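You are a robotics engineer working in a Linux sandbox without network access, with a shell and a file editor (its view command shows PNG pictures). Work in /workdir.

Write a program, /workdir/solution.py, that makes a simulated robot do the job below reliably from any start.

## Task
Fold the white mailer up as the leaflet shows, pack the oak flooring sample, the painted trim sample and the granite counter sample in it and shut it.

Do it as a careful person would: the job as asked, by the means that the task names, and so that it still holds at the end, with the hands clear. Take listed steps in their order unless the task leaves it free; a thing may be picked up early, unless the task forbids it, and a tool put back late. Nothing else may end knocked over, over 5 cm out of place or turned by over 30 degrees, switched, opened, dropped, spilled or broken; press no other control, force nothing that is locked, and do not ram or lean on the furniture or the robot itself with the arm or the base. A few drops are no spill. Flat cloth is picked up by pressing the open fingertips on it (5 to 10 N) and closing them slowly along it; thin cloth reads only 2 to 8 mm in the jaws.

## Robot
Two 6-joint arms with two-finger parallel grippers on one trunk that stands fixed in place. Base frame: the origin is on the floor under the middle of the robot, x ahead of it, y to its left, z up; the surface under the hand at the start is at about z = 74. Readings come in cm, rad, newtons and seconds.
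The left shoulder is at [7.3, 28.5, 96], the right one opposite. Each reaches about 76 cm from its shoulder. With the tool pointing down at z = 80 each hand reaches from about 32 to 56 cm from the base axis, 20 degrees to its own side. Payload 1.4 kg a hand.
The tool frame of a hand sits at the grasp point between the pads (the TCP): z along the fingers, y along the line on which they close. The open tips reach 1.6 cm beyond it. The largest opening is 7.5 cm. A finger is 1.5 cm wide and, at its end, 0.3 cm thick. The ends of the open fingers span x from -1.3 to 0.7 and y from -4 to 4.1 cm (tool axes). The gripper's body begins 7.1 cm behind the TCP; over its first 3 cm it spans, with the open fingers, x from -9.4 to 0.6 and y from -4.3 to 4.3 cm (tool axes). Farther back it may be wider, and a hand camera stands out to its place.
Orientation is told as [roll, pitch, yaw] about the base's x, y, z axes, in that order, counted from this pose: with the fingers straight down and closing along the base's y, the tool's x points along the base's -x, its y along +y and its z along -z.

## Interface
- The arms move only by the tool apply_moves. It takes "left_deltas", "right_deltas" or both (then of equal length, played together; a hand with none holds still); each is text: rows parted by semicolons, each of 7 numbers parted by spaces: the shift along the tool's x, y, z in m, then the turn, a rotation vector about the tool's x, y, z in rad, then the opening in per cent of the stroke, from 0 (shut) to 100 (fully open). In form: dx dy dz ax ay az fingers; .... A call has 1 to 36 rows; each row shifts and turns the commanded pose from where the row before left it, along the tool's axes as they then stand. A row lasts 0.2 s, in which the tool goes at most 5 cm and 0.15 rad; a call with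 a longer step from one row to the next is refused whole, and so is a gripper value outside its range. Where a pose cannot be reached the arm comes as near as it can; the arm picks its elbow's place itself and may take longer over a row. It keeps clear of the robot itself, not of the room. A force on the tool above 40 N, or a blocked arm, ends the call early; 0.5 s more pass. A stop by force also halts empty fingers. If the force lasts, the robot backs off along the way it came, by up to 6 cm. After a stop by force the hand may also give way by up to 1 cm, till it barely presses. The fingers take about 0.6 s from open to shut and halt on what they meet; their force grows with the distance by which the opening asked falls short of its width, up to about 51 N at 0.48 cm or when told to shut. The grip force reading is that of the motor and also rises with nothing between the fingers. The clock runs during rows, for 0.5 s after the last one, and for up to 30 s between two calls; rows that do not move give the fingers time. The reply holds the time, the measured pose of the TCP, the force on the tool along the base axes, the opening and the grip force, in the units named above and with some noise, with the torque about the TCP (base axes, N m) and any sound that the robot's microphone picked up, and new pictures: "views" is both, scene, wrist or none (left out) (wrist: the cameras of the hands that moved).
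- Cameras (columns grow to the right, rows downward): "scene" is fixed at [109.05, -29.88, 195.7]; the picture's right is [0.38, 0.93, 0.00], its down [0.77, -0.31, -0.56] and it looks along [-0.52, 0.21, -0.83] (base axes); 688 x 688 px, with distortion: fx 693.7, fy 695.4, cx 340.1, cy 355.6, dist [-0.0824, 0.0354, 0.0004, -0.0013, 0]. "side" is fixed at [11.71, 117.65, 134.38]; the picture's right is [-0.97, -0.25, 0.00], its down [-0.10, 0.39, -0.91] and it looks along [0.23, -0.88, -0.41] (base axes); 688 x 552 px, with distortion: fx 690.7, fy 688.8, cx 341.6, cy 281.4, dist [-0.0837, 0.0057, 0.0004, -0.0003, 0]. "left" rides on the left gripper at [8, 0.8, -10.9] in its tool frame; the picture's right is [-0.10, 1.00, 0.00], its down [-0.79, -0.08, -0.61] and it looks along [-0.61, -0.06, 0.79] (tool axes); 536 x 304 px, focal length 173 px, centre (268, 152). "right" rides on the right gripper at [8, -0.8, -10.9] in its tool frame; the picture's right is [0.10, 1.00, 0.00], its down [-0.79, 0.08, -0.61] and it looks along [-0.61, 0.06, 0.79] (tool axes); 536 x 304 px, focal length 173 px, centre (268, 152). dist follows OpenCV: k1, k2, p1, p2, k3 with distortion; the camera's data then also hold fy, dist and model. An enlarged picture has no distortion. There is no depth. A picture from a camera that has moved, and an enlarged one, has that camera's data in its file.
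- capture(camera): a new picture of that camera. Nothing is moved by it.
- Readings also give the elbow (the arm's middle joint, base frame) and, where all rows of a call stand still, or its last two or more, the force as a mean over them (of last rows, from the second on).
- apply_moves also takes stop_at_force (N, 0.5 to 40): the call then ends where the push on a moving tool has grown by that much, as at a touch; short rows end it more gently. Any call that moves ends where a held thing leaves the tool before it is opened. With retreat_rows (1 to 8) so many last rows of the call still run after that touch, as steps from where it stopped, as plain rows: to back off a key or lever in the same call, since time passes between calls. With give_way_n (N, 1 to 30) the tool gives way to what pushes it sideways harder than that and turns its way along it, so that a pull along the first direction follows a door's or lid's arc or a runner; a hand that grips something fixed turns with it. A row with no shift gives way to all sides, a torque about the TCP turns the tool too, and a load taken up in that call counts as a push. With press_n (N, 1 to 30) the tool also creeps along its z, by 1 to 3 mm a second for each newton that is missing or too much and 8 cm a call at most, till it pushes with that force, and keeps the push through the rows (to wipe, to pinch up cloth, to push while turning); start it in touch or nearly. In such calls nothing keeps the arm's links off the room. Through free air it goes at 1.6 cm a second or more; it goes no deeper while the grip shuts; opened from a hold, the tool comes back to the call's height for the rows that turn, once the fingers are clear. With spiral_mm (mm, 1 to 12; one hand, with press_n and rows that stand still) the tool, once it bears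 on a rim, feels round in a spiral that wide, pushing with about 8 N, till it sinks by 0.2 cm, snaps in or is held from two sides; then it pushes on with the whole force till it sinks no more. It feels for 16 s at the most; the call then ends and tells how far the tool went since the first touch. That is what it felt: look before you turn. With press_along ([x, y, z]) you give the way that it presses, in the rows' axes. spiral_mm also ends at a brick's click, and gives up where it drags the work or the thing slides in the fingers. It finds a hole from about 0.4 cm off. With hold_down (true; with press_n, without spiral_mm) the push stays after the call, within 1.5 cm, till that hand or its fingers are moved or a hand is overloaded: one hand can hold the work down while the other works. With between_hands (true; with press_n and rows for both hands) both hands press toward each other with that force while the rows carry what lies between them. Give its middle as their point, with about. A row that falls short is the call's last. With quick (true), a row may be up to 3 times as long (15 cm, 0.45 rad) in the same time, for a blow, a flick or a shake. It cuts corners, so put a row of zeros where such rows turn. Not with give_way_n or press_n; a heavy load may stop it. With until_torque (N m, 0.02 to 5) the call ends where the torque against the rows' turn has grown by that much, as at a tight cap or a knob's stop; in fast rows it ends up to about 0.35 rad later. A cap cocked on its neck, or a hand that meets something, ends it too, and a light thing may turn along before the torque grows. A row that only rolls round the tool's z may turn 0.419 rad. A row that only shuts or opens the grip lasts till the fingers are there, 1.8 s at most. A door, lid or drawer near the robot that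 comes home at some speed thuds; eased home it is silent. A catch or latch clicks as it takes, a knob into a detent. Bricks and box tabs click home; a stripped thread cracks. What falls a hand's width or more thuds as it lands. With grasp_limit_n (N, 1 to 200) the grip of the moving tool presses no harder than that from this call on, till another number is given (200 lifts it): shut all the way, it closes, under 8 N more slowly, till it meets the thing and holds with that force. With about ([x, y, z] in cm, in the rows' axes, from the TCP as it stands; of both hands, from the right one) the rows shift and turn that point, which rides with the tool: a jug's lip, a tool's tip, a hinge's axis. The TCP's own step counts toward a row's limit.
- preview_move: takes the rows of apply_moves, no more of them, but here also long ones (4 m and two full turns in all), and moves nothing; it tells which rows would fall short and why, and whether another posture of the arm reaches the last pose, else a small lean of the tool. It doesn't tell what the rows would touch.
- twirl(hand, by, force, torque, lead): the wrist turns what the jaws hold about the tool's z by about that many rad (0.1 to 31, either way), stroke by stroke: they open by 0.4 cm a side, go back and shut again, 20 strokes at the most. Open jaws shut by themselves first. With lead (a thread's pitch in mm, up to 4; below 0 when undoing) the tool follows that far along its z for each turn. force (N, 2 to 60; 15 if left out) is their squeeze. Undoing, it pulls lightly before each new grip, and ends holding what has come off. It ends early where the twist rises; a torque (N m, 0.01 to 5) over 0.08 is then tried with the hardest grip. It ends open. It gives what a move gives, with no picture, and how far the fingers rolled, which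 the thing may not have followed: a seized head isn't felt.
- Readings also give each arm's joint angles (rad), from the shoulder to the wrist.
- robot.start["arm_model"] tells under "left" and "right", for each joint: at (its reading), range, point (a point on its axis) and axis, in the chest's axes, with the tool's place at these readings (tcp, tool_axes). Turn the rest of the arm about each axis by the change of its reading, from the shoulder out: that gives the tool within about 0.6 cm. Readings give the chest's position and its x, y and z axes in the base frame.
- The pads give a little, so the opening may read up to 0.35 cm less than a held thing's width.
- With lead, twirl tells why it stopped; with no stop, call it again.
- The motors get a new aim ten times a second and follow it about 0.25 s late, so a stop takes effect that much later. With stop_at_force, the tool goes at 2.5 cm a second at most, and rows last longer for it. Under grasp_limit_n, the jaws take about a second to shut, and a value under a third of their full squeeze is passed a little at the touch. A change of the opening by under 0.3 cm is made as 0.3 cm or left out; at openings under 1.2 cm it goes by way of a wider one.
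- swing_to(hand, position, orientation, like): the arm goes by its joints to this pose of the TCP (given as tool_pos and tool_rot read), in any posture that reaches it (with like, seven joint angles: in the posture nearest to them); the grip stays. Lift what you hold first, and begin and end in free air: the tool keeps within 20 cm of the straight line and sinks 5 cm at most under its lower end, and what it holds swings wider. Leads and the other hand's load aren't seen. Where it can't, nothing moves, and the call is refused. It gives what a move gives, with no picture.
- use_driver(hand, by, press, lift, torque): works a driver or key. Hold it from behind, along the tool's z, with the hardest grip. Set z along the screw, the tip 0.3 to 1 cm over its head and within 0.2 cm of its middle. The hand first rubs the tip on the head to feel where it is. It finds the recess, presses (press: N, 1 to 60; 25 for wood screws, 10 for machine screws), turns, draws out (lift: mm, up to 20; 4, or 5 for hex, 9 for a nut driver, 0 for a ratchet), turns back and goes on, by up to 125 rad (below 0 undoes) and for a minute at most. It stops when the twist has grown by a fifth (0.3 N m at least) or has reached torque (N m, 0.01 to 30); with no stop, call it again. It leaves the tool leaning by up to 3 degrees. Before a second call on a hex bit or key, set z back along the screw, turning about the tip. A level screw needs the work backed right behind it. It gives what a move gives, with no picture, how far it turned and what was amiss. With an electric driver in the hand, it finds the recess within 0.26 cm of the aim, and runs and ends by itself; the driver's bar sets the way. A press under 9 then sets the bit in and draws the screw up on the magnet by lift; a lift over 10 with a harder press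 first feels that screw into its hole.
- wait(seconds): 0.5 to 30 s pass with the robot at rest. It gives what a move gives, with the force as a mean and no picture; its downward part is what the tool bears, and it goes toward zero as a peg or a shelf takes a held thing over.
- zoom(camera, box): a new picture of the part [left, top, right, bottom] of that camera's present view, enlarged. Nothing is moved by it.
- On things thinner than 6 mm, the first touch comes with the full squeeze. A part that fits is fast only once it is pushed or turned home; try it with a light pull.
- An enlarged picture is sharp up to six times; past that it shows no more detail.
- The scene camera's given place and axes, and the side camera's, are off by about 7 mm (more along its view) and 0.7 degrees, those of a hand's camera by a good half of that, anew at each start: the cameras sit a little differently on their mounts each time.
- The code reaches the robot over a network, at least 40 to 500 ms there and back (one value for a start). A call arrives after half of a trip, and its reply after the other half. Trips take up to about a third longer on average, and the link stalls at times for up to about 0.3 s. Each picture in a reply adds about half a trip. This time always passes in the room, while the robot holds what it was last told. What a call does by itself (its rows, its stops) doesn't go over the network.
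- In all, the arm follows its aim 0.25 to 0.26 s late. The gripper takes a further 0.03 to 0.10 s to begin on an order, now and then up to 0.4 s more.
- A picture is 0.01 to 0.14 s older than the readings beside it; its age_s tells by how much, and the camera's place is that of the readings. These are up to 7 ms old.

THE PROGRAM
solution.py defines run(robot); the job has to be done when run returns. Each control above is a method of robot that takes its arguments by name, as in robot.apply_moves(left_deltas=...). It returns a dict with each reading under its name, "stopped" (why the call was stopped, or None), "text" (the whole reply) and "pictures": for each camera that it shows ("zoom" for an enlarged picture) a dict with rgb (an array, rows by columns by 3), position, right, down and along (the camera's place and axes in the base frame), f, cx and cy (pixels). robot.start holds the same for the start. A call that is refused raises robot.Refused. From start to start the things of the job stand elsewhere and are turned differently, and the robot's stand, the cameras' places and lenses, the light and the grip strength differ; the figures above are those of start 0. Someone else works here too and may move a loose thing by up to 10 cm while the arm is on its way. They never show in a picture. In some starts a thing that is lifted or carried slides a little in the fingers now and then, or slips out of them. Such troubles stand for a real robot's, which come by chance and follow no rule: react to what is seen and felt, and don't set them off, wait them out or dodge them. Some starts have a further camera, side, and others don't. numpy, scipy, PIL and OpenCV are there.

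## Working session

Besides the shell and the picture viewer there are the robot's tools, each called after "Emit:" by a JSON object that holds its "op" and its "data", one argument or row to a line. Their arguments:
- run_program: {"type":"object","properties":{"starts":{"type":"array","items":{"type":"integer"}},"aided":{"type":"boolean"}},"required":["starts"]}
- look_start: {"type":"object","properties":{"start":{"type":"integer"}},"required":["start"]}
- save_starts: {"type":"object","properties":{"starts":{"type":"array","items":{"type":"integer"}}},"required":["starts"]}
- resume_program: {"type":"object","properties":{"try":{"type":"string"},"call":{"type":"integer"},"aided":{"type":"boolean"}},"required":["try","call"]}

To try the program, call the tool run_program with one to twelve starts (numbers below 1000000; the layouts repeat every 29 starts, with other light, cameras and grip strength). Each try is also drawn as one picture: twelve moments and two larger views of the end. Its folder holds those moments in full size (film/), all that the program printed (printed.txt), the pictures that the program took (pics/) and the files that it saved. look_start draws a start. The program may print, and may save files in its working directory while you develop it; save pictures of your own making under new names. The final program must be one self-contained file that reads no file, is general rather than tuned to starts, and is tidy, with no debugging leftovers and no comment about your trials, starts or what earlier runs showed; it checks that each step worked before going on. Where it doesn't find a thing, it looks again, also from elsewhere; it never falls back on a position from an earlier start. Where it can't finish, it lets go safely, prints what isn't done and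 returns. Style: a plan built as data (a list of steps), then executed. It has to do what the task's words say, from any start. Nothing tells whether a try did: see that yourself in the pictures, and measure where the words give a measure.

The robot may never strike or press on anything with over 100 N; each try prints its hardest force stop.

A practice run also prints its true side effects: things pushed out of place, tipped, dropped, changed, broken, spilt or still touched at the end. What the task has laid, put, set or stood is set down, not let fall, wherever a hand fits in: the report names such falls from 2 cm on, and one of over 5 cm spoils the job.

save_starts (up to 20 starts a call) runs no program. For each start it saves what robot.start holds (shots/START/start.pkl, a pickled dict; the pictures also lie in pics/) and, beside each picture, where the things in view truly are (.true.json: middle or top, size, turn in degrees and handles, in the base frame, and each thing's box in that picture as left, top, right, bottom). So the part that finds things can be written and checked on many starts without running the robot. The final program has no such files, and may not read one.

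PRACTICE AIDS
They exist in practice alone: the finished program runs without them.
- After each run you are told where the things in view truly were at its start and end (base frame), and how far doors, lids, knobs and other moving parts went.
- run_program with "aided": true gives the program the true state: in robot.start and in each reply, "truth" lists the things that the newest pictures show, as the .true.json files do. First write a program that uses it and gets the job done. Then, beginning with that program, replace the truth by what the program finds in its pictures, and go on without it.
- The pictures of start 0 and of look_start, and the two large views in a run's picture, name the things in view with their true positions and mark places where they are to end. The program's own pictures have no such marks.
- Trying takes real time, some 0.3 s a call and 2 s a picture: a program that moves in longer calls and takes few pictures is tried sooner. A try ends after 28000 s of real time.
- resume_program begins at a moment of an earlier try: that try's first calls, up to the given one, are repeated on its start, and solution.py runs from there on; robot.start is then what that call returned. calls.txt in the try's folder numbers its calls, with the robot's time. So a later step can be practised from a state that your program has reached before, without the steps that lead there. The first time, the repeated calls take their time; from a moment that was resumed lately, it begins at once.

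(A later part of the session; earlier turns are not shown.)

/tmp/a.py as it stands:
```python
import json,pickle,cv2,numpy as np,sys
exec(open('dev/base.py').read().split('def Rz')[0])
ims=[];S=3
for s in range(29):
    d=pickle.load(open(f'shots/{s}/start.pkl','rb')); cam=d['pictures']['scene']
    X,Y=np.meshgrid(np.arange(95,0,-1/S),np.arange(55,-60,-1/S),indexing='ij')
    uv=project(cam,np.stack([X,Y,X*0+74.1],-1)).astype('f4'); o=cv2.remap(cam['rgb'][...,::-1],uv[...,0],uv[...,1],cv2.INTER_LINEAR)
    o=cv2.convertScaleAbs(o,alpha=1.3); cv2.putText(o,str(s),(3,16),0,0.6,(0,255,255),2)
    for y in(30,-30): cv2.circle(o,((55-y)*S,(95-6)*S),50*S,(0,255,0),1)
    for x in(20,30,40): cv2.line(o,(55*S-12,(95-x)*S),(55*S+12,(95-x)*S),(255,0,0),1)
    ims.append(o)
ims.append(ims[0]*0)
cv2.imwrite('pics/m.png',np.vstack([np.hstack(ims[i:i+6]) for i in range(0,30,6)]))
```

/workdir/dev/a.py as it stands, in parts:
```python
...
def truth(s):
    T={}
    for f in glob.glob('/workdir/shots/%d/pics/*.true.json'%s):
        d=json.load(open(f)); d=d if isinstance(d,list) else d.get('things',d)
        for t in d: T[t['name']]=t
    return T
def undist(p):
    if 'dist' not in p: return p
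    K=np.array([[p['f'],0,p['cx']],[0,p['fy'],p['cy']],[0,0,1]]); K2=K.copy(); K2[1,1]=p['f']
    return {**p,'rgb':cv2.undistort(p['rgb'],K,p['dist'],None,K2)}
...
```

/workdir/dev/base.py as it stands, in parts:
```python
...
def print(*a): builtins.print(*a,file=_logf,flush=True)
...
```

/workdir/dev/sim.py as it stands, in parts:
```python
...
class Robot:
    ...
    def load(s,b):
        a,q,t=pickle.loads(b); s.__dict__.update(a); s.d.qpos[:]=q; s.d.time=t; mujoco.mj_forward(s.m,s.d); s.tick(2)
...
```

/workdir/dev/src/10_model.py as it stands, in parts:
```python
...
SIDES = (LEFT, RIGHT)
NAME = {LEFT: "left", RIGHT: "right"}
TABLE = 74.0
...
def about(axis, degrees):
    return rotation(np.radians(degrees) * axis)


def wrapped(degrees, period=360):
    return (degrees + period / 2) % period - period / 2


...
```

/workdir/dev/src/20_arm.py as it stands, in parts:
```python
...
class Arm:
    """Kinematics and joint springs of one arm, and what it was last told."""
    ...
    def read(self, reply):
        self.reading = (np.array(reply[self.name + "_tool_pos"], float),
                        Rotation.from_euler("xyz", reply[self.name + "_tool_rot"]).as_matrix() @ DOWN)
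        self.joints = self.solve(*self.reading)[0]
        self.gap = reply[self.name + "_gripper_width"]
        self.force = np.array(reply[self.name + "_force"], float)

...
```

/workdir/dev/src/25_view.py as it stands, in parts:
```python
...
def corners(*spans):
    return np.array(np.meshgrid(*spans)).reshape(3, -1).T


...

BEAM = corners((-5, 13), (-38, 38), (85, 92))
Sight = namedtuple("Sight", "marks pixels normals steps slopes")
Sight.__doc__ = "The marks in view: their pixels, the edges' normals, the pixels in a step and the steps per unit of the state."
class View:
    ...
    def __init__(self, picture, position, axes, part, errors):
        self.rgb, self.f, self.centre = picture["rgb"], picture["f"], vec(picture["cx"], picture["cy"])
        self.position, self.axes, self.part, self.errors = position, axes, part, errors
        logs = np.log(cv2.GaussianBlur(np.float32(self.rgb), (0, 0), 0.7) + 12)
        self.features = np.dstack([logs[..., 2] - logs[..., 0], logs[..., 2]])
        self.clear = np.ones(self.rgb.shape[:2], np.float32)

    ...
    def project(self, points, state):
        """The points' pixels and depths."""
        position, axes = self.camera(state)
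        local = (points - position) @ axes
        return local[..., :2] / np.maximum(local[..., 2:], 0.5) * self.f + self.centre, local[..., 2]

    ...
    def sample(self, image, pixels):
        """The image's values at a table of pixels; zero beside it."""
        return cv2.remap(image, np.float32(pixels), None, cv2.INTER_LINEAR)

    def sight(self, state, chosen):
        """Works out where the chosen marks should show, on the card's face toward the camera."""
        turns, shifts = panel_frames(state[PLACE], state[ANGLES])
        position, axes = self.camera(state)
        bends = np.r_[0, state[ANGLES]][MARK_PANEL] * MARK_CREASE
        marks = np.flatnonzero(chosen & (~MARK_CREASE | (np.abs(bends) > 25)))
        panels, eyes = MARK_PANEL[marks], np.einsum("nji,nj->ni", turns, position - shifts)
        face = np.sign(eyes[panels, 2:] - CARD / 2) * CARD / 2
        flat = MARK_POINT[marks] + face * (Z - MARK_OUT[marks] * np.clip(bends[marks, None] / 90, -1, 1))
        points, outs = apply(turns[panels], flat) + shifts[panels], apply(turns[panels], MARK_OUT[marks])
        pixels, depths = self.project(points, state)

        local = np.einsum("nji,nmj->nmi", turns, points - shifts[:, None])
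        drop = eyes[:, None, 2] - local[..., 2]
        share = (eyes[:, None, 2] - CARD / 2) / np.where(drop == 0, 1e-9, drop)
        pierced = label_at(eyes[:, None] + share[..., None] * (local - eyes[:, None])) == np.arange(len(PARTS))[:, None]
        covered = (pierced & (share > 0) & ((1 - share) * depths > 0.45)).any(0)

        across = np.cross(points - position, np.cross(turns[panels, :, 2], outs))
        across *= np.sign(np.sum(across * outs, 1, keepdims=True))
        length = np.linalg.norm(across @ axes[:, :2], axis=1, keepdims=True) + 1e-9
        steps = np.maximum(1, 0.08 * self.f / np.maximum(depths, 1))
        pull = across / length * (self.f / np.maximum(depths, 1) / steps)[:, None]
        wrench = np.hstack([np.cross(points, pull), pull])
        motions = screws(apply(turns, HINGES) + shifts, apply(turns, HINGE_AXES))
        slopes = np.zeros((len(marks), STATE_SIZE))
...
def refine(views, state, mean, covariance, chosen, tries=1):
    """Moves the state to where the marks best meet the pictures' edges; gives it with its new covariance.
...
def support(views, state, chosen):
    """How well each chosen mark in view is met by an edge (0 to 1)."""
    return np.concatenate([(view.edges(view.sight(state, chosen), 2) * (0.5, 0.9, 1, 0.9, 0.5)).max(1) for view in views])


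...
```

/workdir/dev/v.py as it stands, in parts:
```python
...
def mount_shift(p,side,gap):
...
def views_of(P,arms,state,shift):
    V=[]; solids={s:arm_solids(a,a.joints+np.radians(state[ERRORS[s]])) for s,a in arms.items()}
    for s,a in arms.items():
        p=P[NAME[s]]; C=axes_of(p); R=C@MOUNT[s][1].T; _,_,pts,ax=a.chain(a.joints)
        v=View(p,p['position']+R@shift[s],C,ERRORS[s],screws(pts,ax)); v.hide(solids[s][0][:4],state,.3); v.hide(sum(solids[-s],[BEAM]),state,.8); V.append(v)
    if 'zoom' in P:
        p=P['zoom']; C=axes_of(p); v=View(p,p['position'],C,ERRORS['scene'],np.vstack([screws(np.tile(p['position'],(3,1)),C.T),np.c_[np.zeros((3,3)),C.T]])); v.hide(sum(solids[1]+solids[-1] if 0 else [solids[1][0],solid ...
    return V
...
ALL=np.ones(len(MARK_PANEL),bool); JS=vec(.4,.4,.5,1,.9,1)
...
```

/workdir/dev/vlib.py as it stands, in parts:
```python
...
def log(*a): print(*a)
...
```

View /workdir/pics/m1.png

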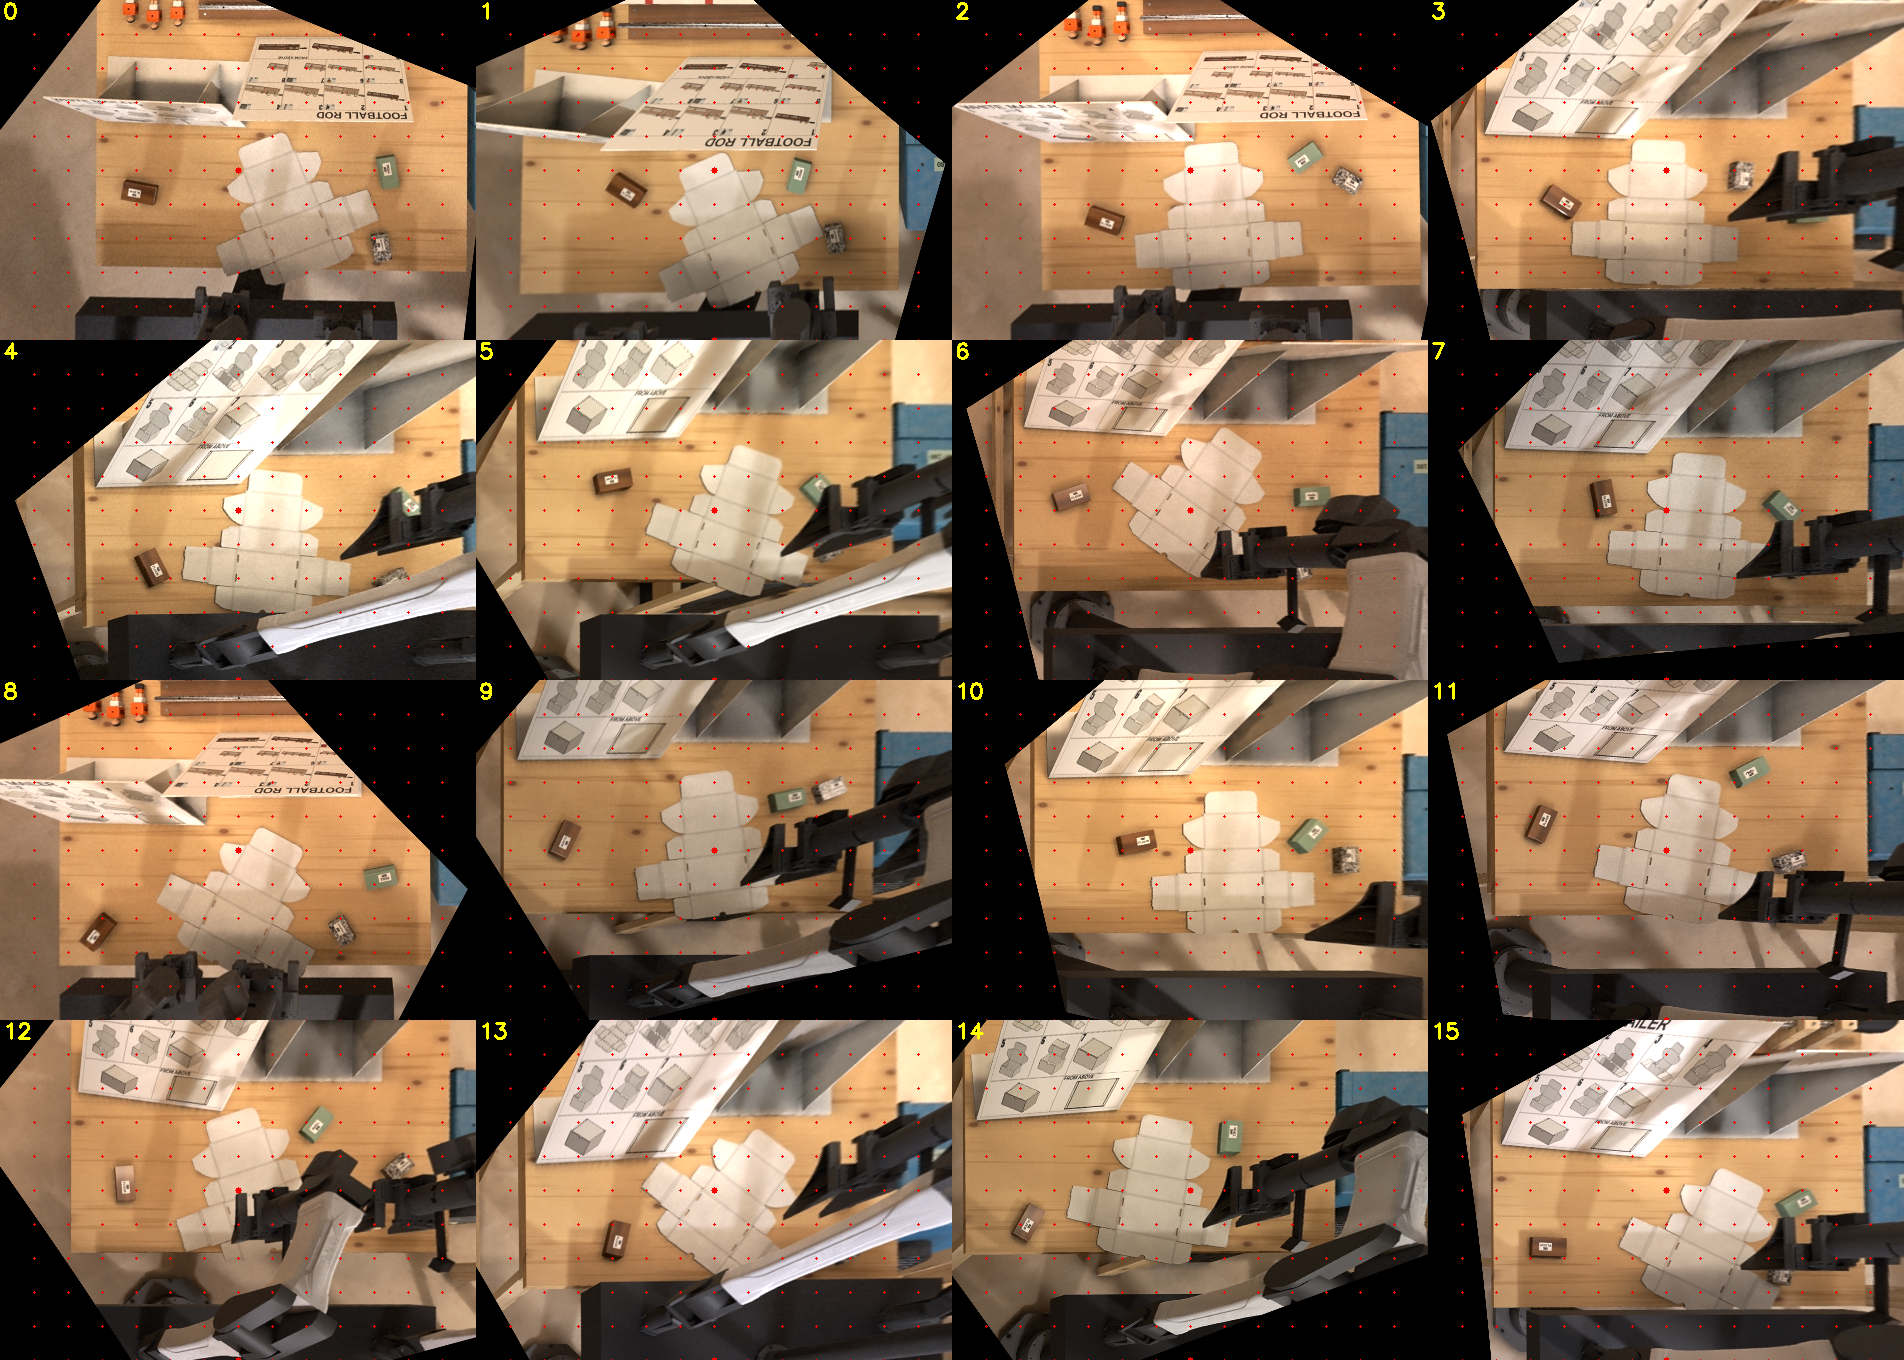

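View /workdir/pics/m.png

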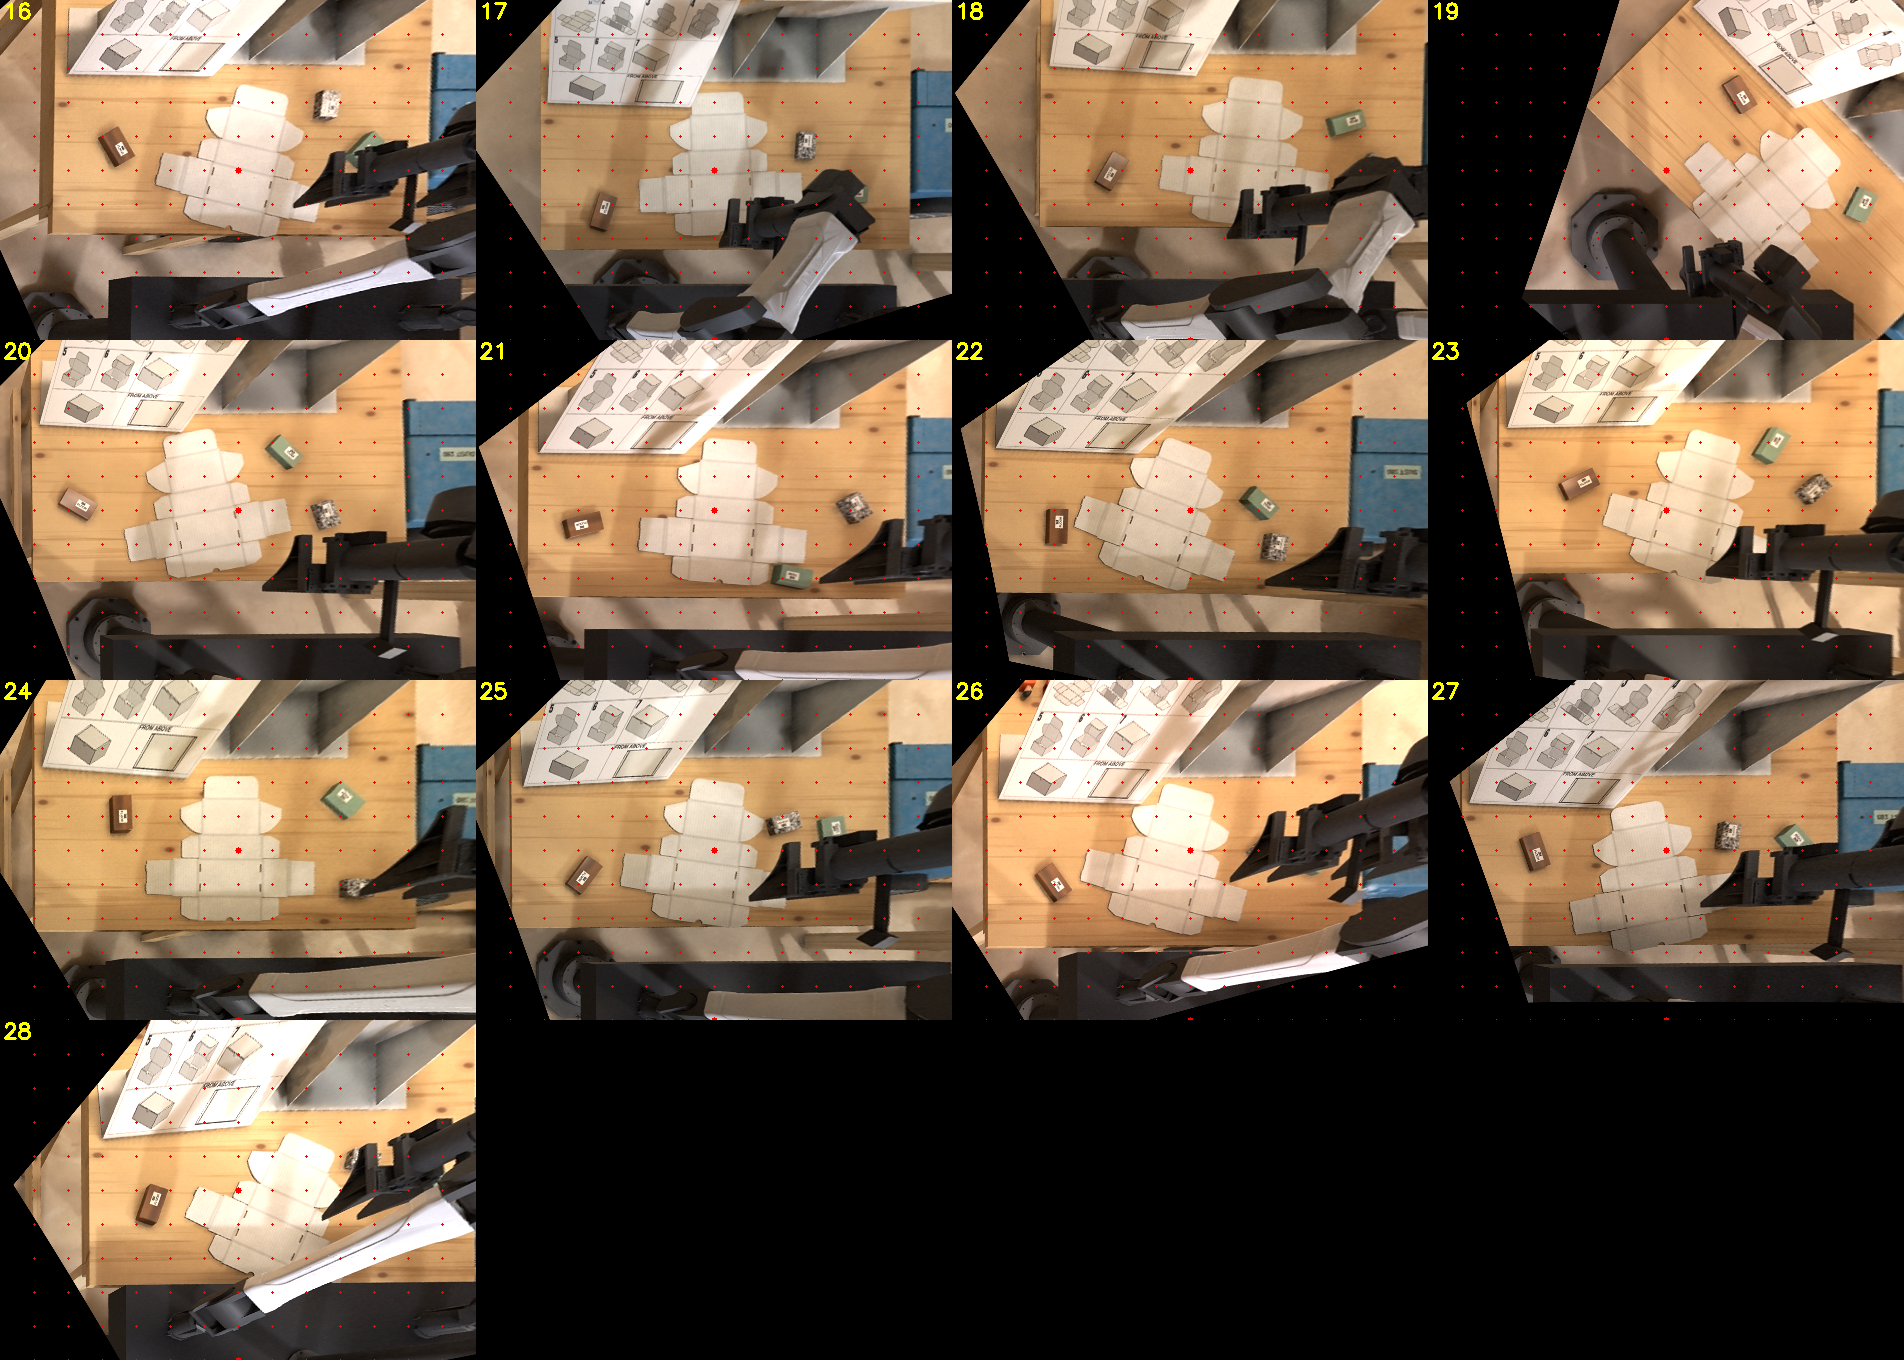

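```bash
cd /workdir/dev; python3 - <<'EOF'
s=open('src/25_view.py').read()
s=s.replace('''BEAM = corners((-5, 13), (-38, 38), (85, 92))
Sight''','''CELL = 0.5
GRID = np.dstack([*np.meshgrid(np.arange(0, 100, CELL), np.arange(-75, 75, CELL), indexing="ij"), np.full((200, 300), TABLE)])
Sight''')
s=s.replace('''        logs = np.log(cv2.GaussianBlur(np.float32(self.rgb), (0, 0), 0.7) + 12)
        self.features = np.dstack([logs[..., 2] - logs[..., 0], logs[..., 2]])
''','''        red, green, blue = cv2.split(np.log(cv2.GaussianBlur(np.float32(self.rgb), (0, 0), 0.7) + 12))
        self.features = np.dstack([blue - red, blue])
        self.colours = np.dstack([blue - red, green - 0.6 * red - 0.4 * blue, green])
''')
s=s.replace('''    def sight(self, state, chosen):''','''    def table(self, state, height):
        """The table's cells at a height: their blueness, greenness and brightness beside the wood's, and their weights."""
        pixels, depths = self.project(GRID + height * Z, state)
        colours, shown = self.sample(self.colours, pixels), (self.sample(self.clear, pixels) > 0.99) & (depths > 3)
        near = colours[shown & (np.abs(GRID[..., 0] - 42) < 20) & (np.abs(GRID[..., 1]) < 55)]
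        if len(near) < 200:
            return colours, np.zeros(shown.shape)
        near = near[near[:, 2] > np.median(near[:, 2]) - 0.5]
        wood = np.median(near[near[:, 0] < np.percentile(near[:, 0], 25) + 0.15], 0)
        distances = np.linalg.norm(GRID - self.position, axis=2)
        return colours - wood, shown * np.minimum(8, self.f / distances * (self.position[2] - TABLE) / distances)

    def sight(self, state, chosen):''')
s=s.replace('''        covered = (pierced & (share > 0) & ((1 - share) * depths > 0.45)).any(0)
''','''        covered = (pierced & (share > 0) & ((1 - share) * depths > 0.4)).any(0)
''')
open('src/25_view.py','w').write(s)
s=open('v.py').read().replace('[BEAM]','[]'); open('v.py','w').write(s)
EOF
cat > b.py <<'EOF'
from vlib import *
from v import *
from a import truth,undist
def start_views(s):
    st=pickle.load(open('/workdir/shots/%d/start.pkl'%s,'rb')); P=dict(st['pictures']); P['zoom']=undist(P['scene']); T=truth(s); b=T['white mailer']
    arms={k:Arm(k,st) for k in SIDES}; sh={k:mount_shift(P[NAME[k]],k,7.5) for k in SIDES}; sh={k:np.zeros(3) if v is None else v for k,v in sh.items()}
    true=np.r_[b['centre'][:2],wrapped(b['yaw']+90),np.zeros(34)]; sg=np.r_[.05,.05,.3,[.1]*16,JS,JS,.7,.7,.7,.7,.7,1.5]; C=np.diag(sg**2)
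    V=views_of(P,arms,true,sh); x=true
    for v in V: x,_=refine([v],x,x,C,ALL,40)
    V=views_of(P,arms,x,sh)
    for k in range(2): x,Cp=refine(V,x,true,C,ALL)
    return V,x,T
if __name__=='__main__':
    D={}
    for s in range(29):
        V,x,T=start_views(s)
        for i,v in enumerate(V):
            q=support([v],x,ALL)
            if len(q)<60 or (q>.2).mean()<.7: print(s,i,len(q),(q>.2).mean().round(2) if len(q) else '',end=' | '); continue
            col,w=v.table(x,1.2)
            for n,t in T.items():
                if 'sample' in n or n=='white mailer':
                    L=(GRID-t['centre'])@about(Z,t['yaw']); ins=(abs(L[...,0])<t['size'][0]/2-.8)&(abs(L[...,1])<t['size'][1]/2-.8); lab=(abs(L[...,0]-1.2)<2.4)&(abs(L[...,1])<1.7); ring=(abs(L[...,0])<t['size'][0]/2+3.5)&(abs(L[...,1])<t['size'][1]/2+3.5)&~((abs(L[...,0])<t['size'][0]/2+1.8)&(abs(L[...,1])<t['size'][1]/2+1.8))
                    if (w[ins]>1).all():
                        D.setdefault((n[:5],i==2),[]).append(np.median(col[ins&~lab],0))
                        if 'sample' in n and (w[ring]>0).any(): D.setdefault(('ring',i==2),[]).append(np.median(col[ring&(w>0)],0)); D.setdefault(('label',i==2),[]).append(np.median(col[(abs(L[...,0]-1.2)<1.4)&(abs(L[...,1])<.9)],0))
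    print()
    for k in sorted(D): a=np.array(D[k]); print(k,len(a),np.median(a,0),np.percentile(a,5,0),np.percentile(a,95,0))
EOF
python3 b.py
```

```text
11 1 287 0.63 | 19 0 266 0.24 | 19 1 244 0.68 | 
('grani', False) 37 [ 0.42 -0.01 -0.16] [ 0.35 -0.02 -0.54] [ 0.45 -0.01  0.16]
('grani', True) 10 [ 0.4  -0.01 -0.16] [ 0.36 -0.02 -0.58] [ 0.45 -0.01  0.3 ]
('label', False) 92 [ 0.43 -0.01  0.19] [ 0.36 -0.02 -0.17] [0.49 0.01 0.28]
('label', True) 56 [ 0.43 -0.01  0.15] [ 0.38 -0.02 -0.03] [0.47 0.01 0.29]
('oak f', False) 30 [-0.15 -0.07 -0.55] [-0.21 -0.08 -0.67] [ 0.02 -0.05 -0.4 ]
('oak f', True) 29 [ 0.01 -0.07 -0.49] [-0.32 -0.09 -0.72] [ 0.24 -0.05 -0.08]
('paint', False) 25 [ 0.47  0.12 -0.02] [ 0.43  0.11 -0.22] [0.52 0.12 0.08]
('paint', True) 17 [0.47 0.12 0.01] [ 0.45  0.11 -0.17] [0.5  0.13 0.08]
('ring', False) 92 [-0. -0. -0.] [-0.04 -0.01 -0.28] [0.03 0.01 0.11]
('ring', True) 56 [-0.01 -0.    0.01] [-0.04 -0.01 -0.18] [0.03 0.01 0.09]
('white', False) 21 [ 0.39 -0.    0.13] [ 0.37 -0.01  0.03] [0.45 0.   0.29]
('white', True) 20 [ 0.43 -0.01  0.21] [ 0.37 -0.01  0.05] [0.45 0.   0.29]
```

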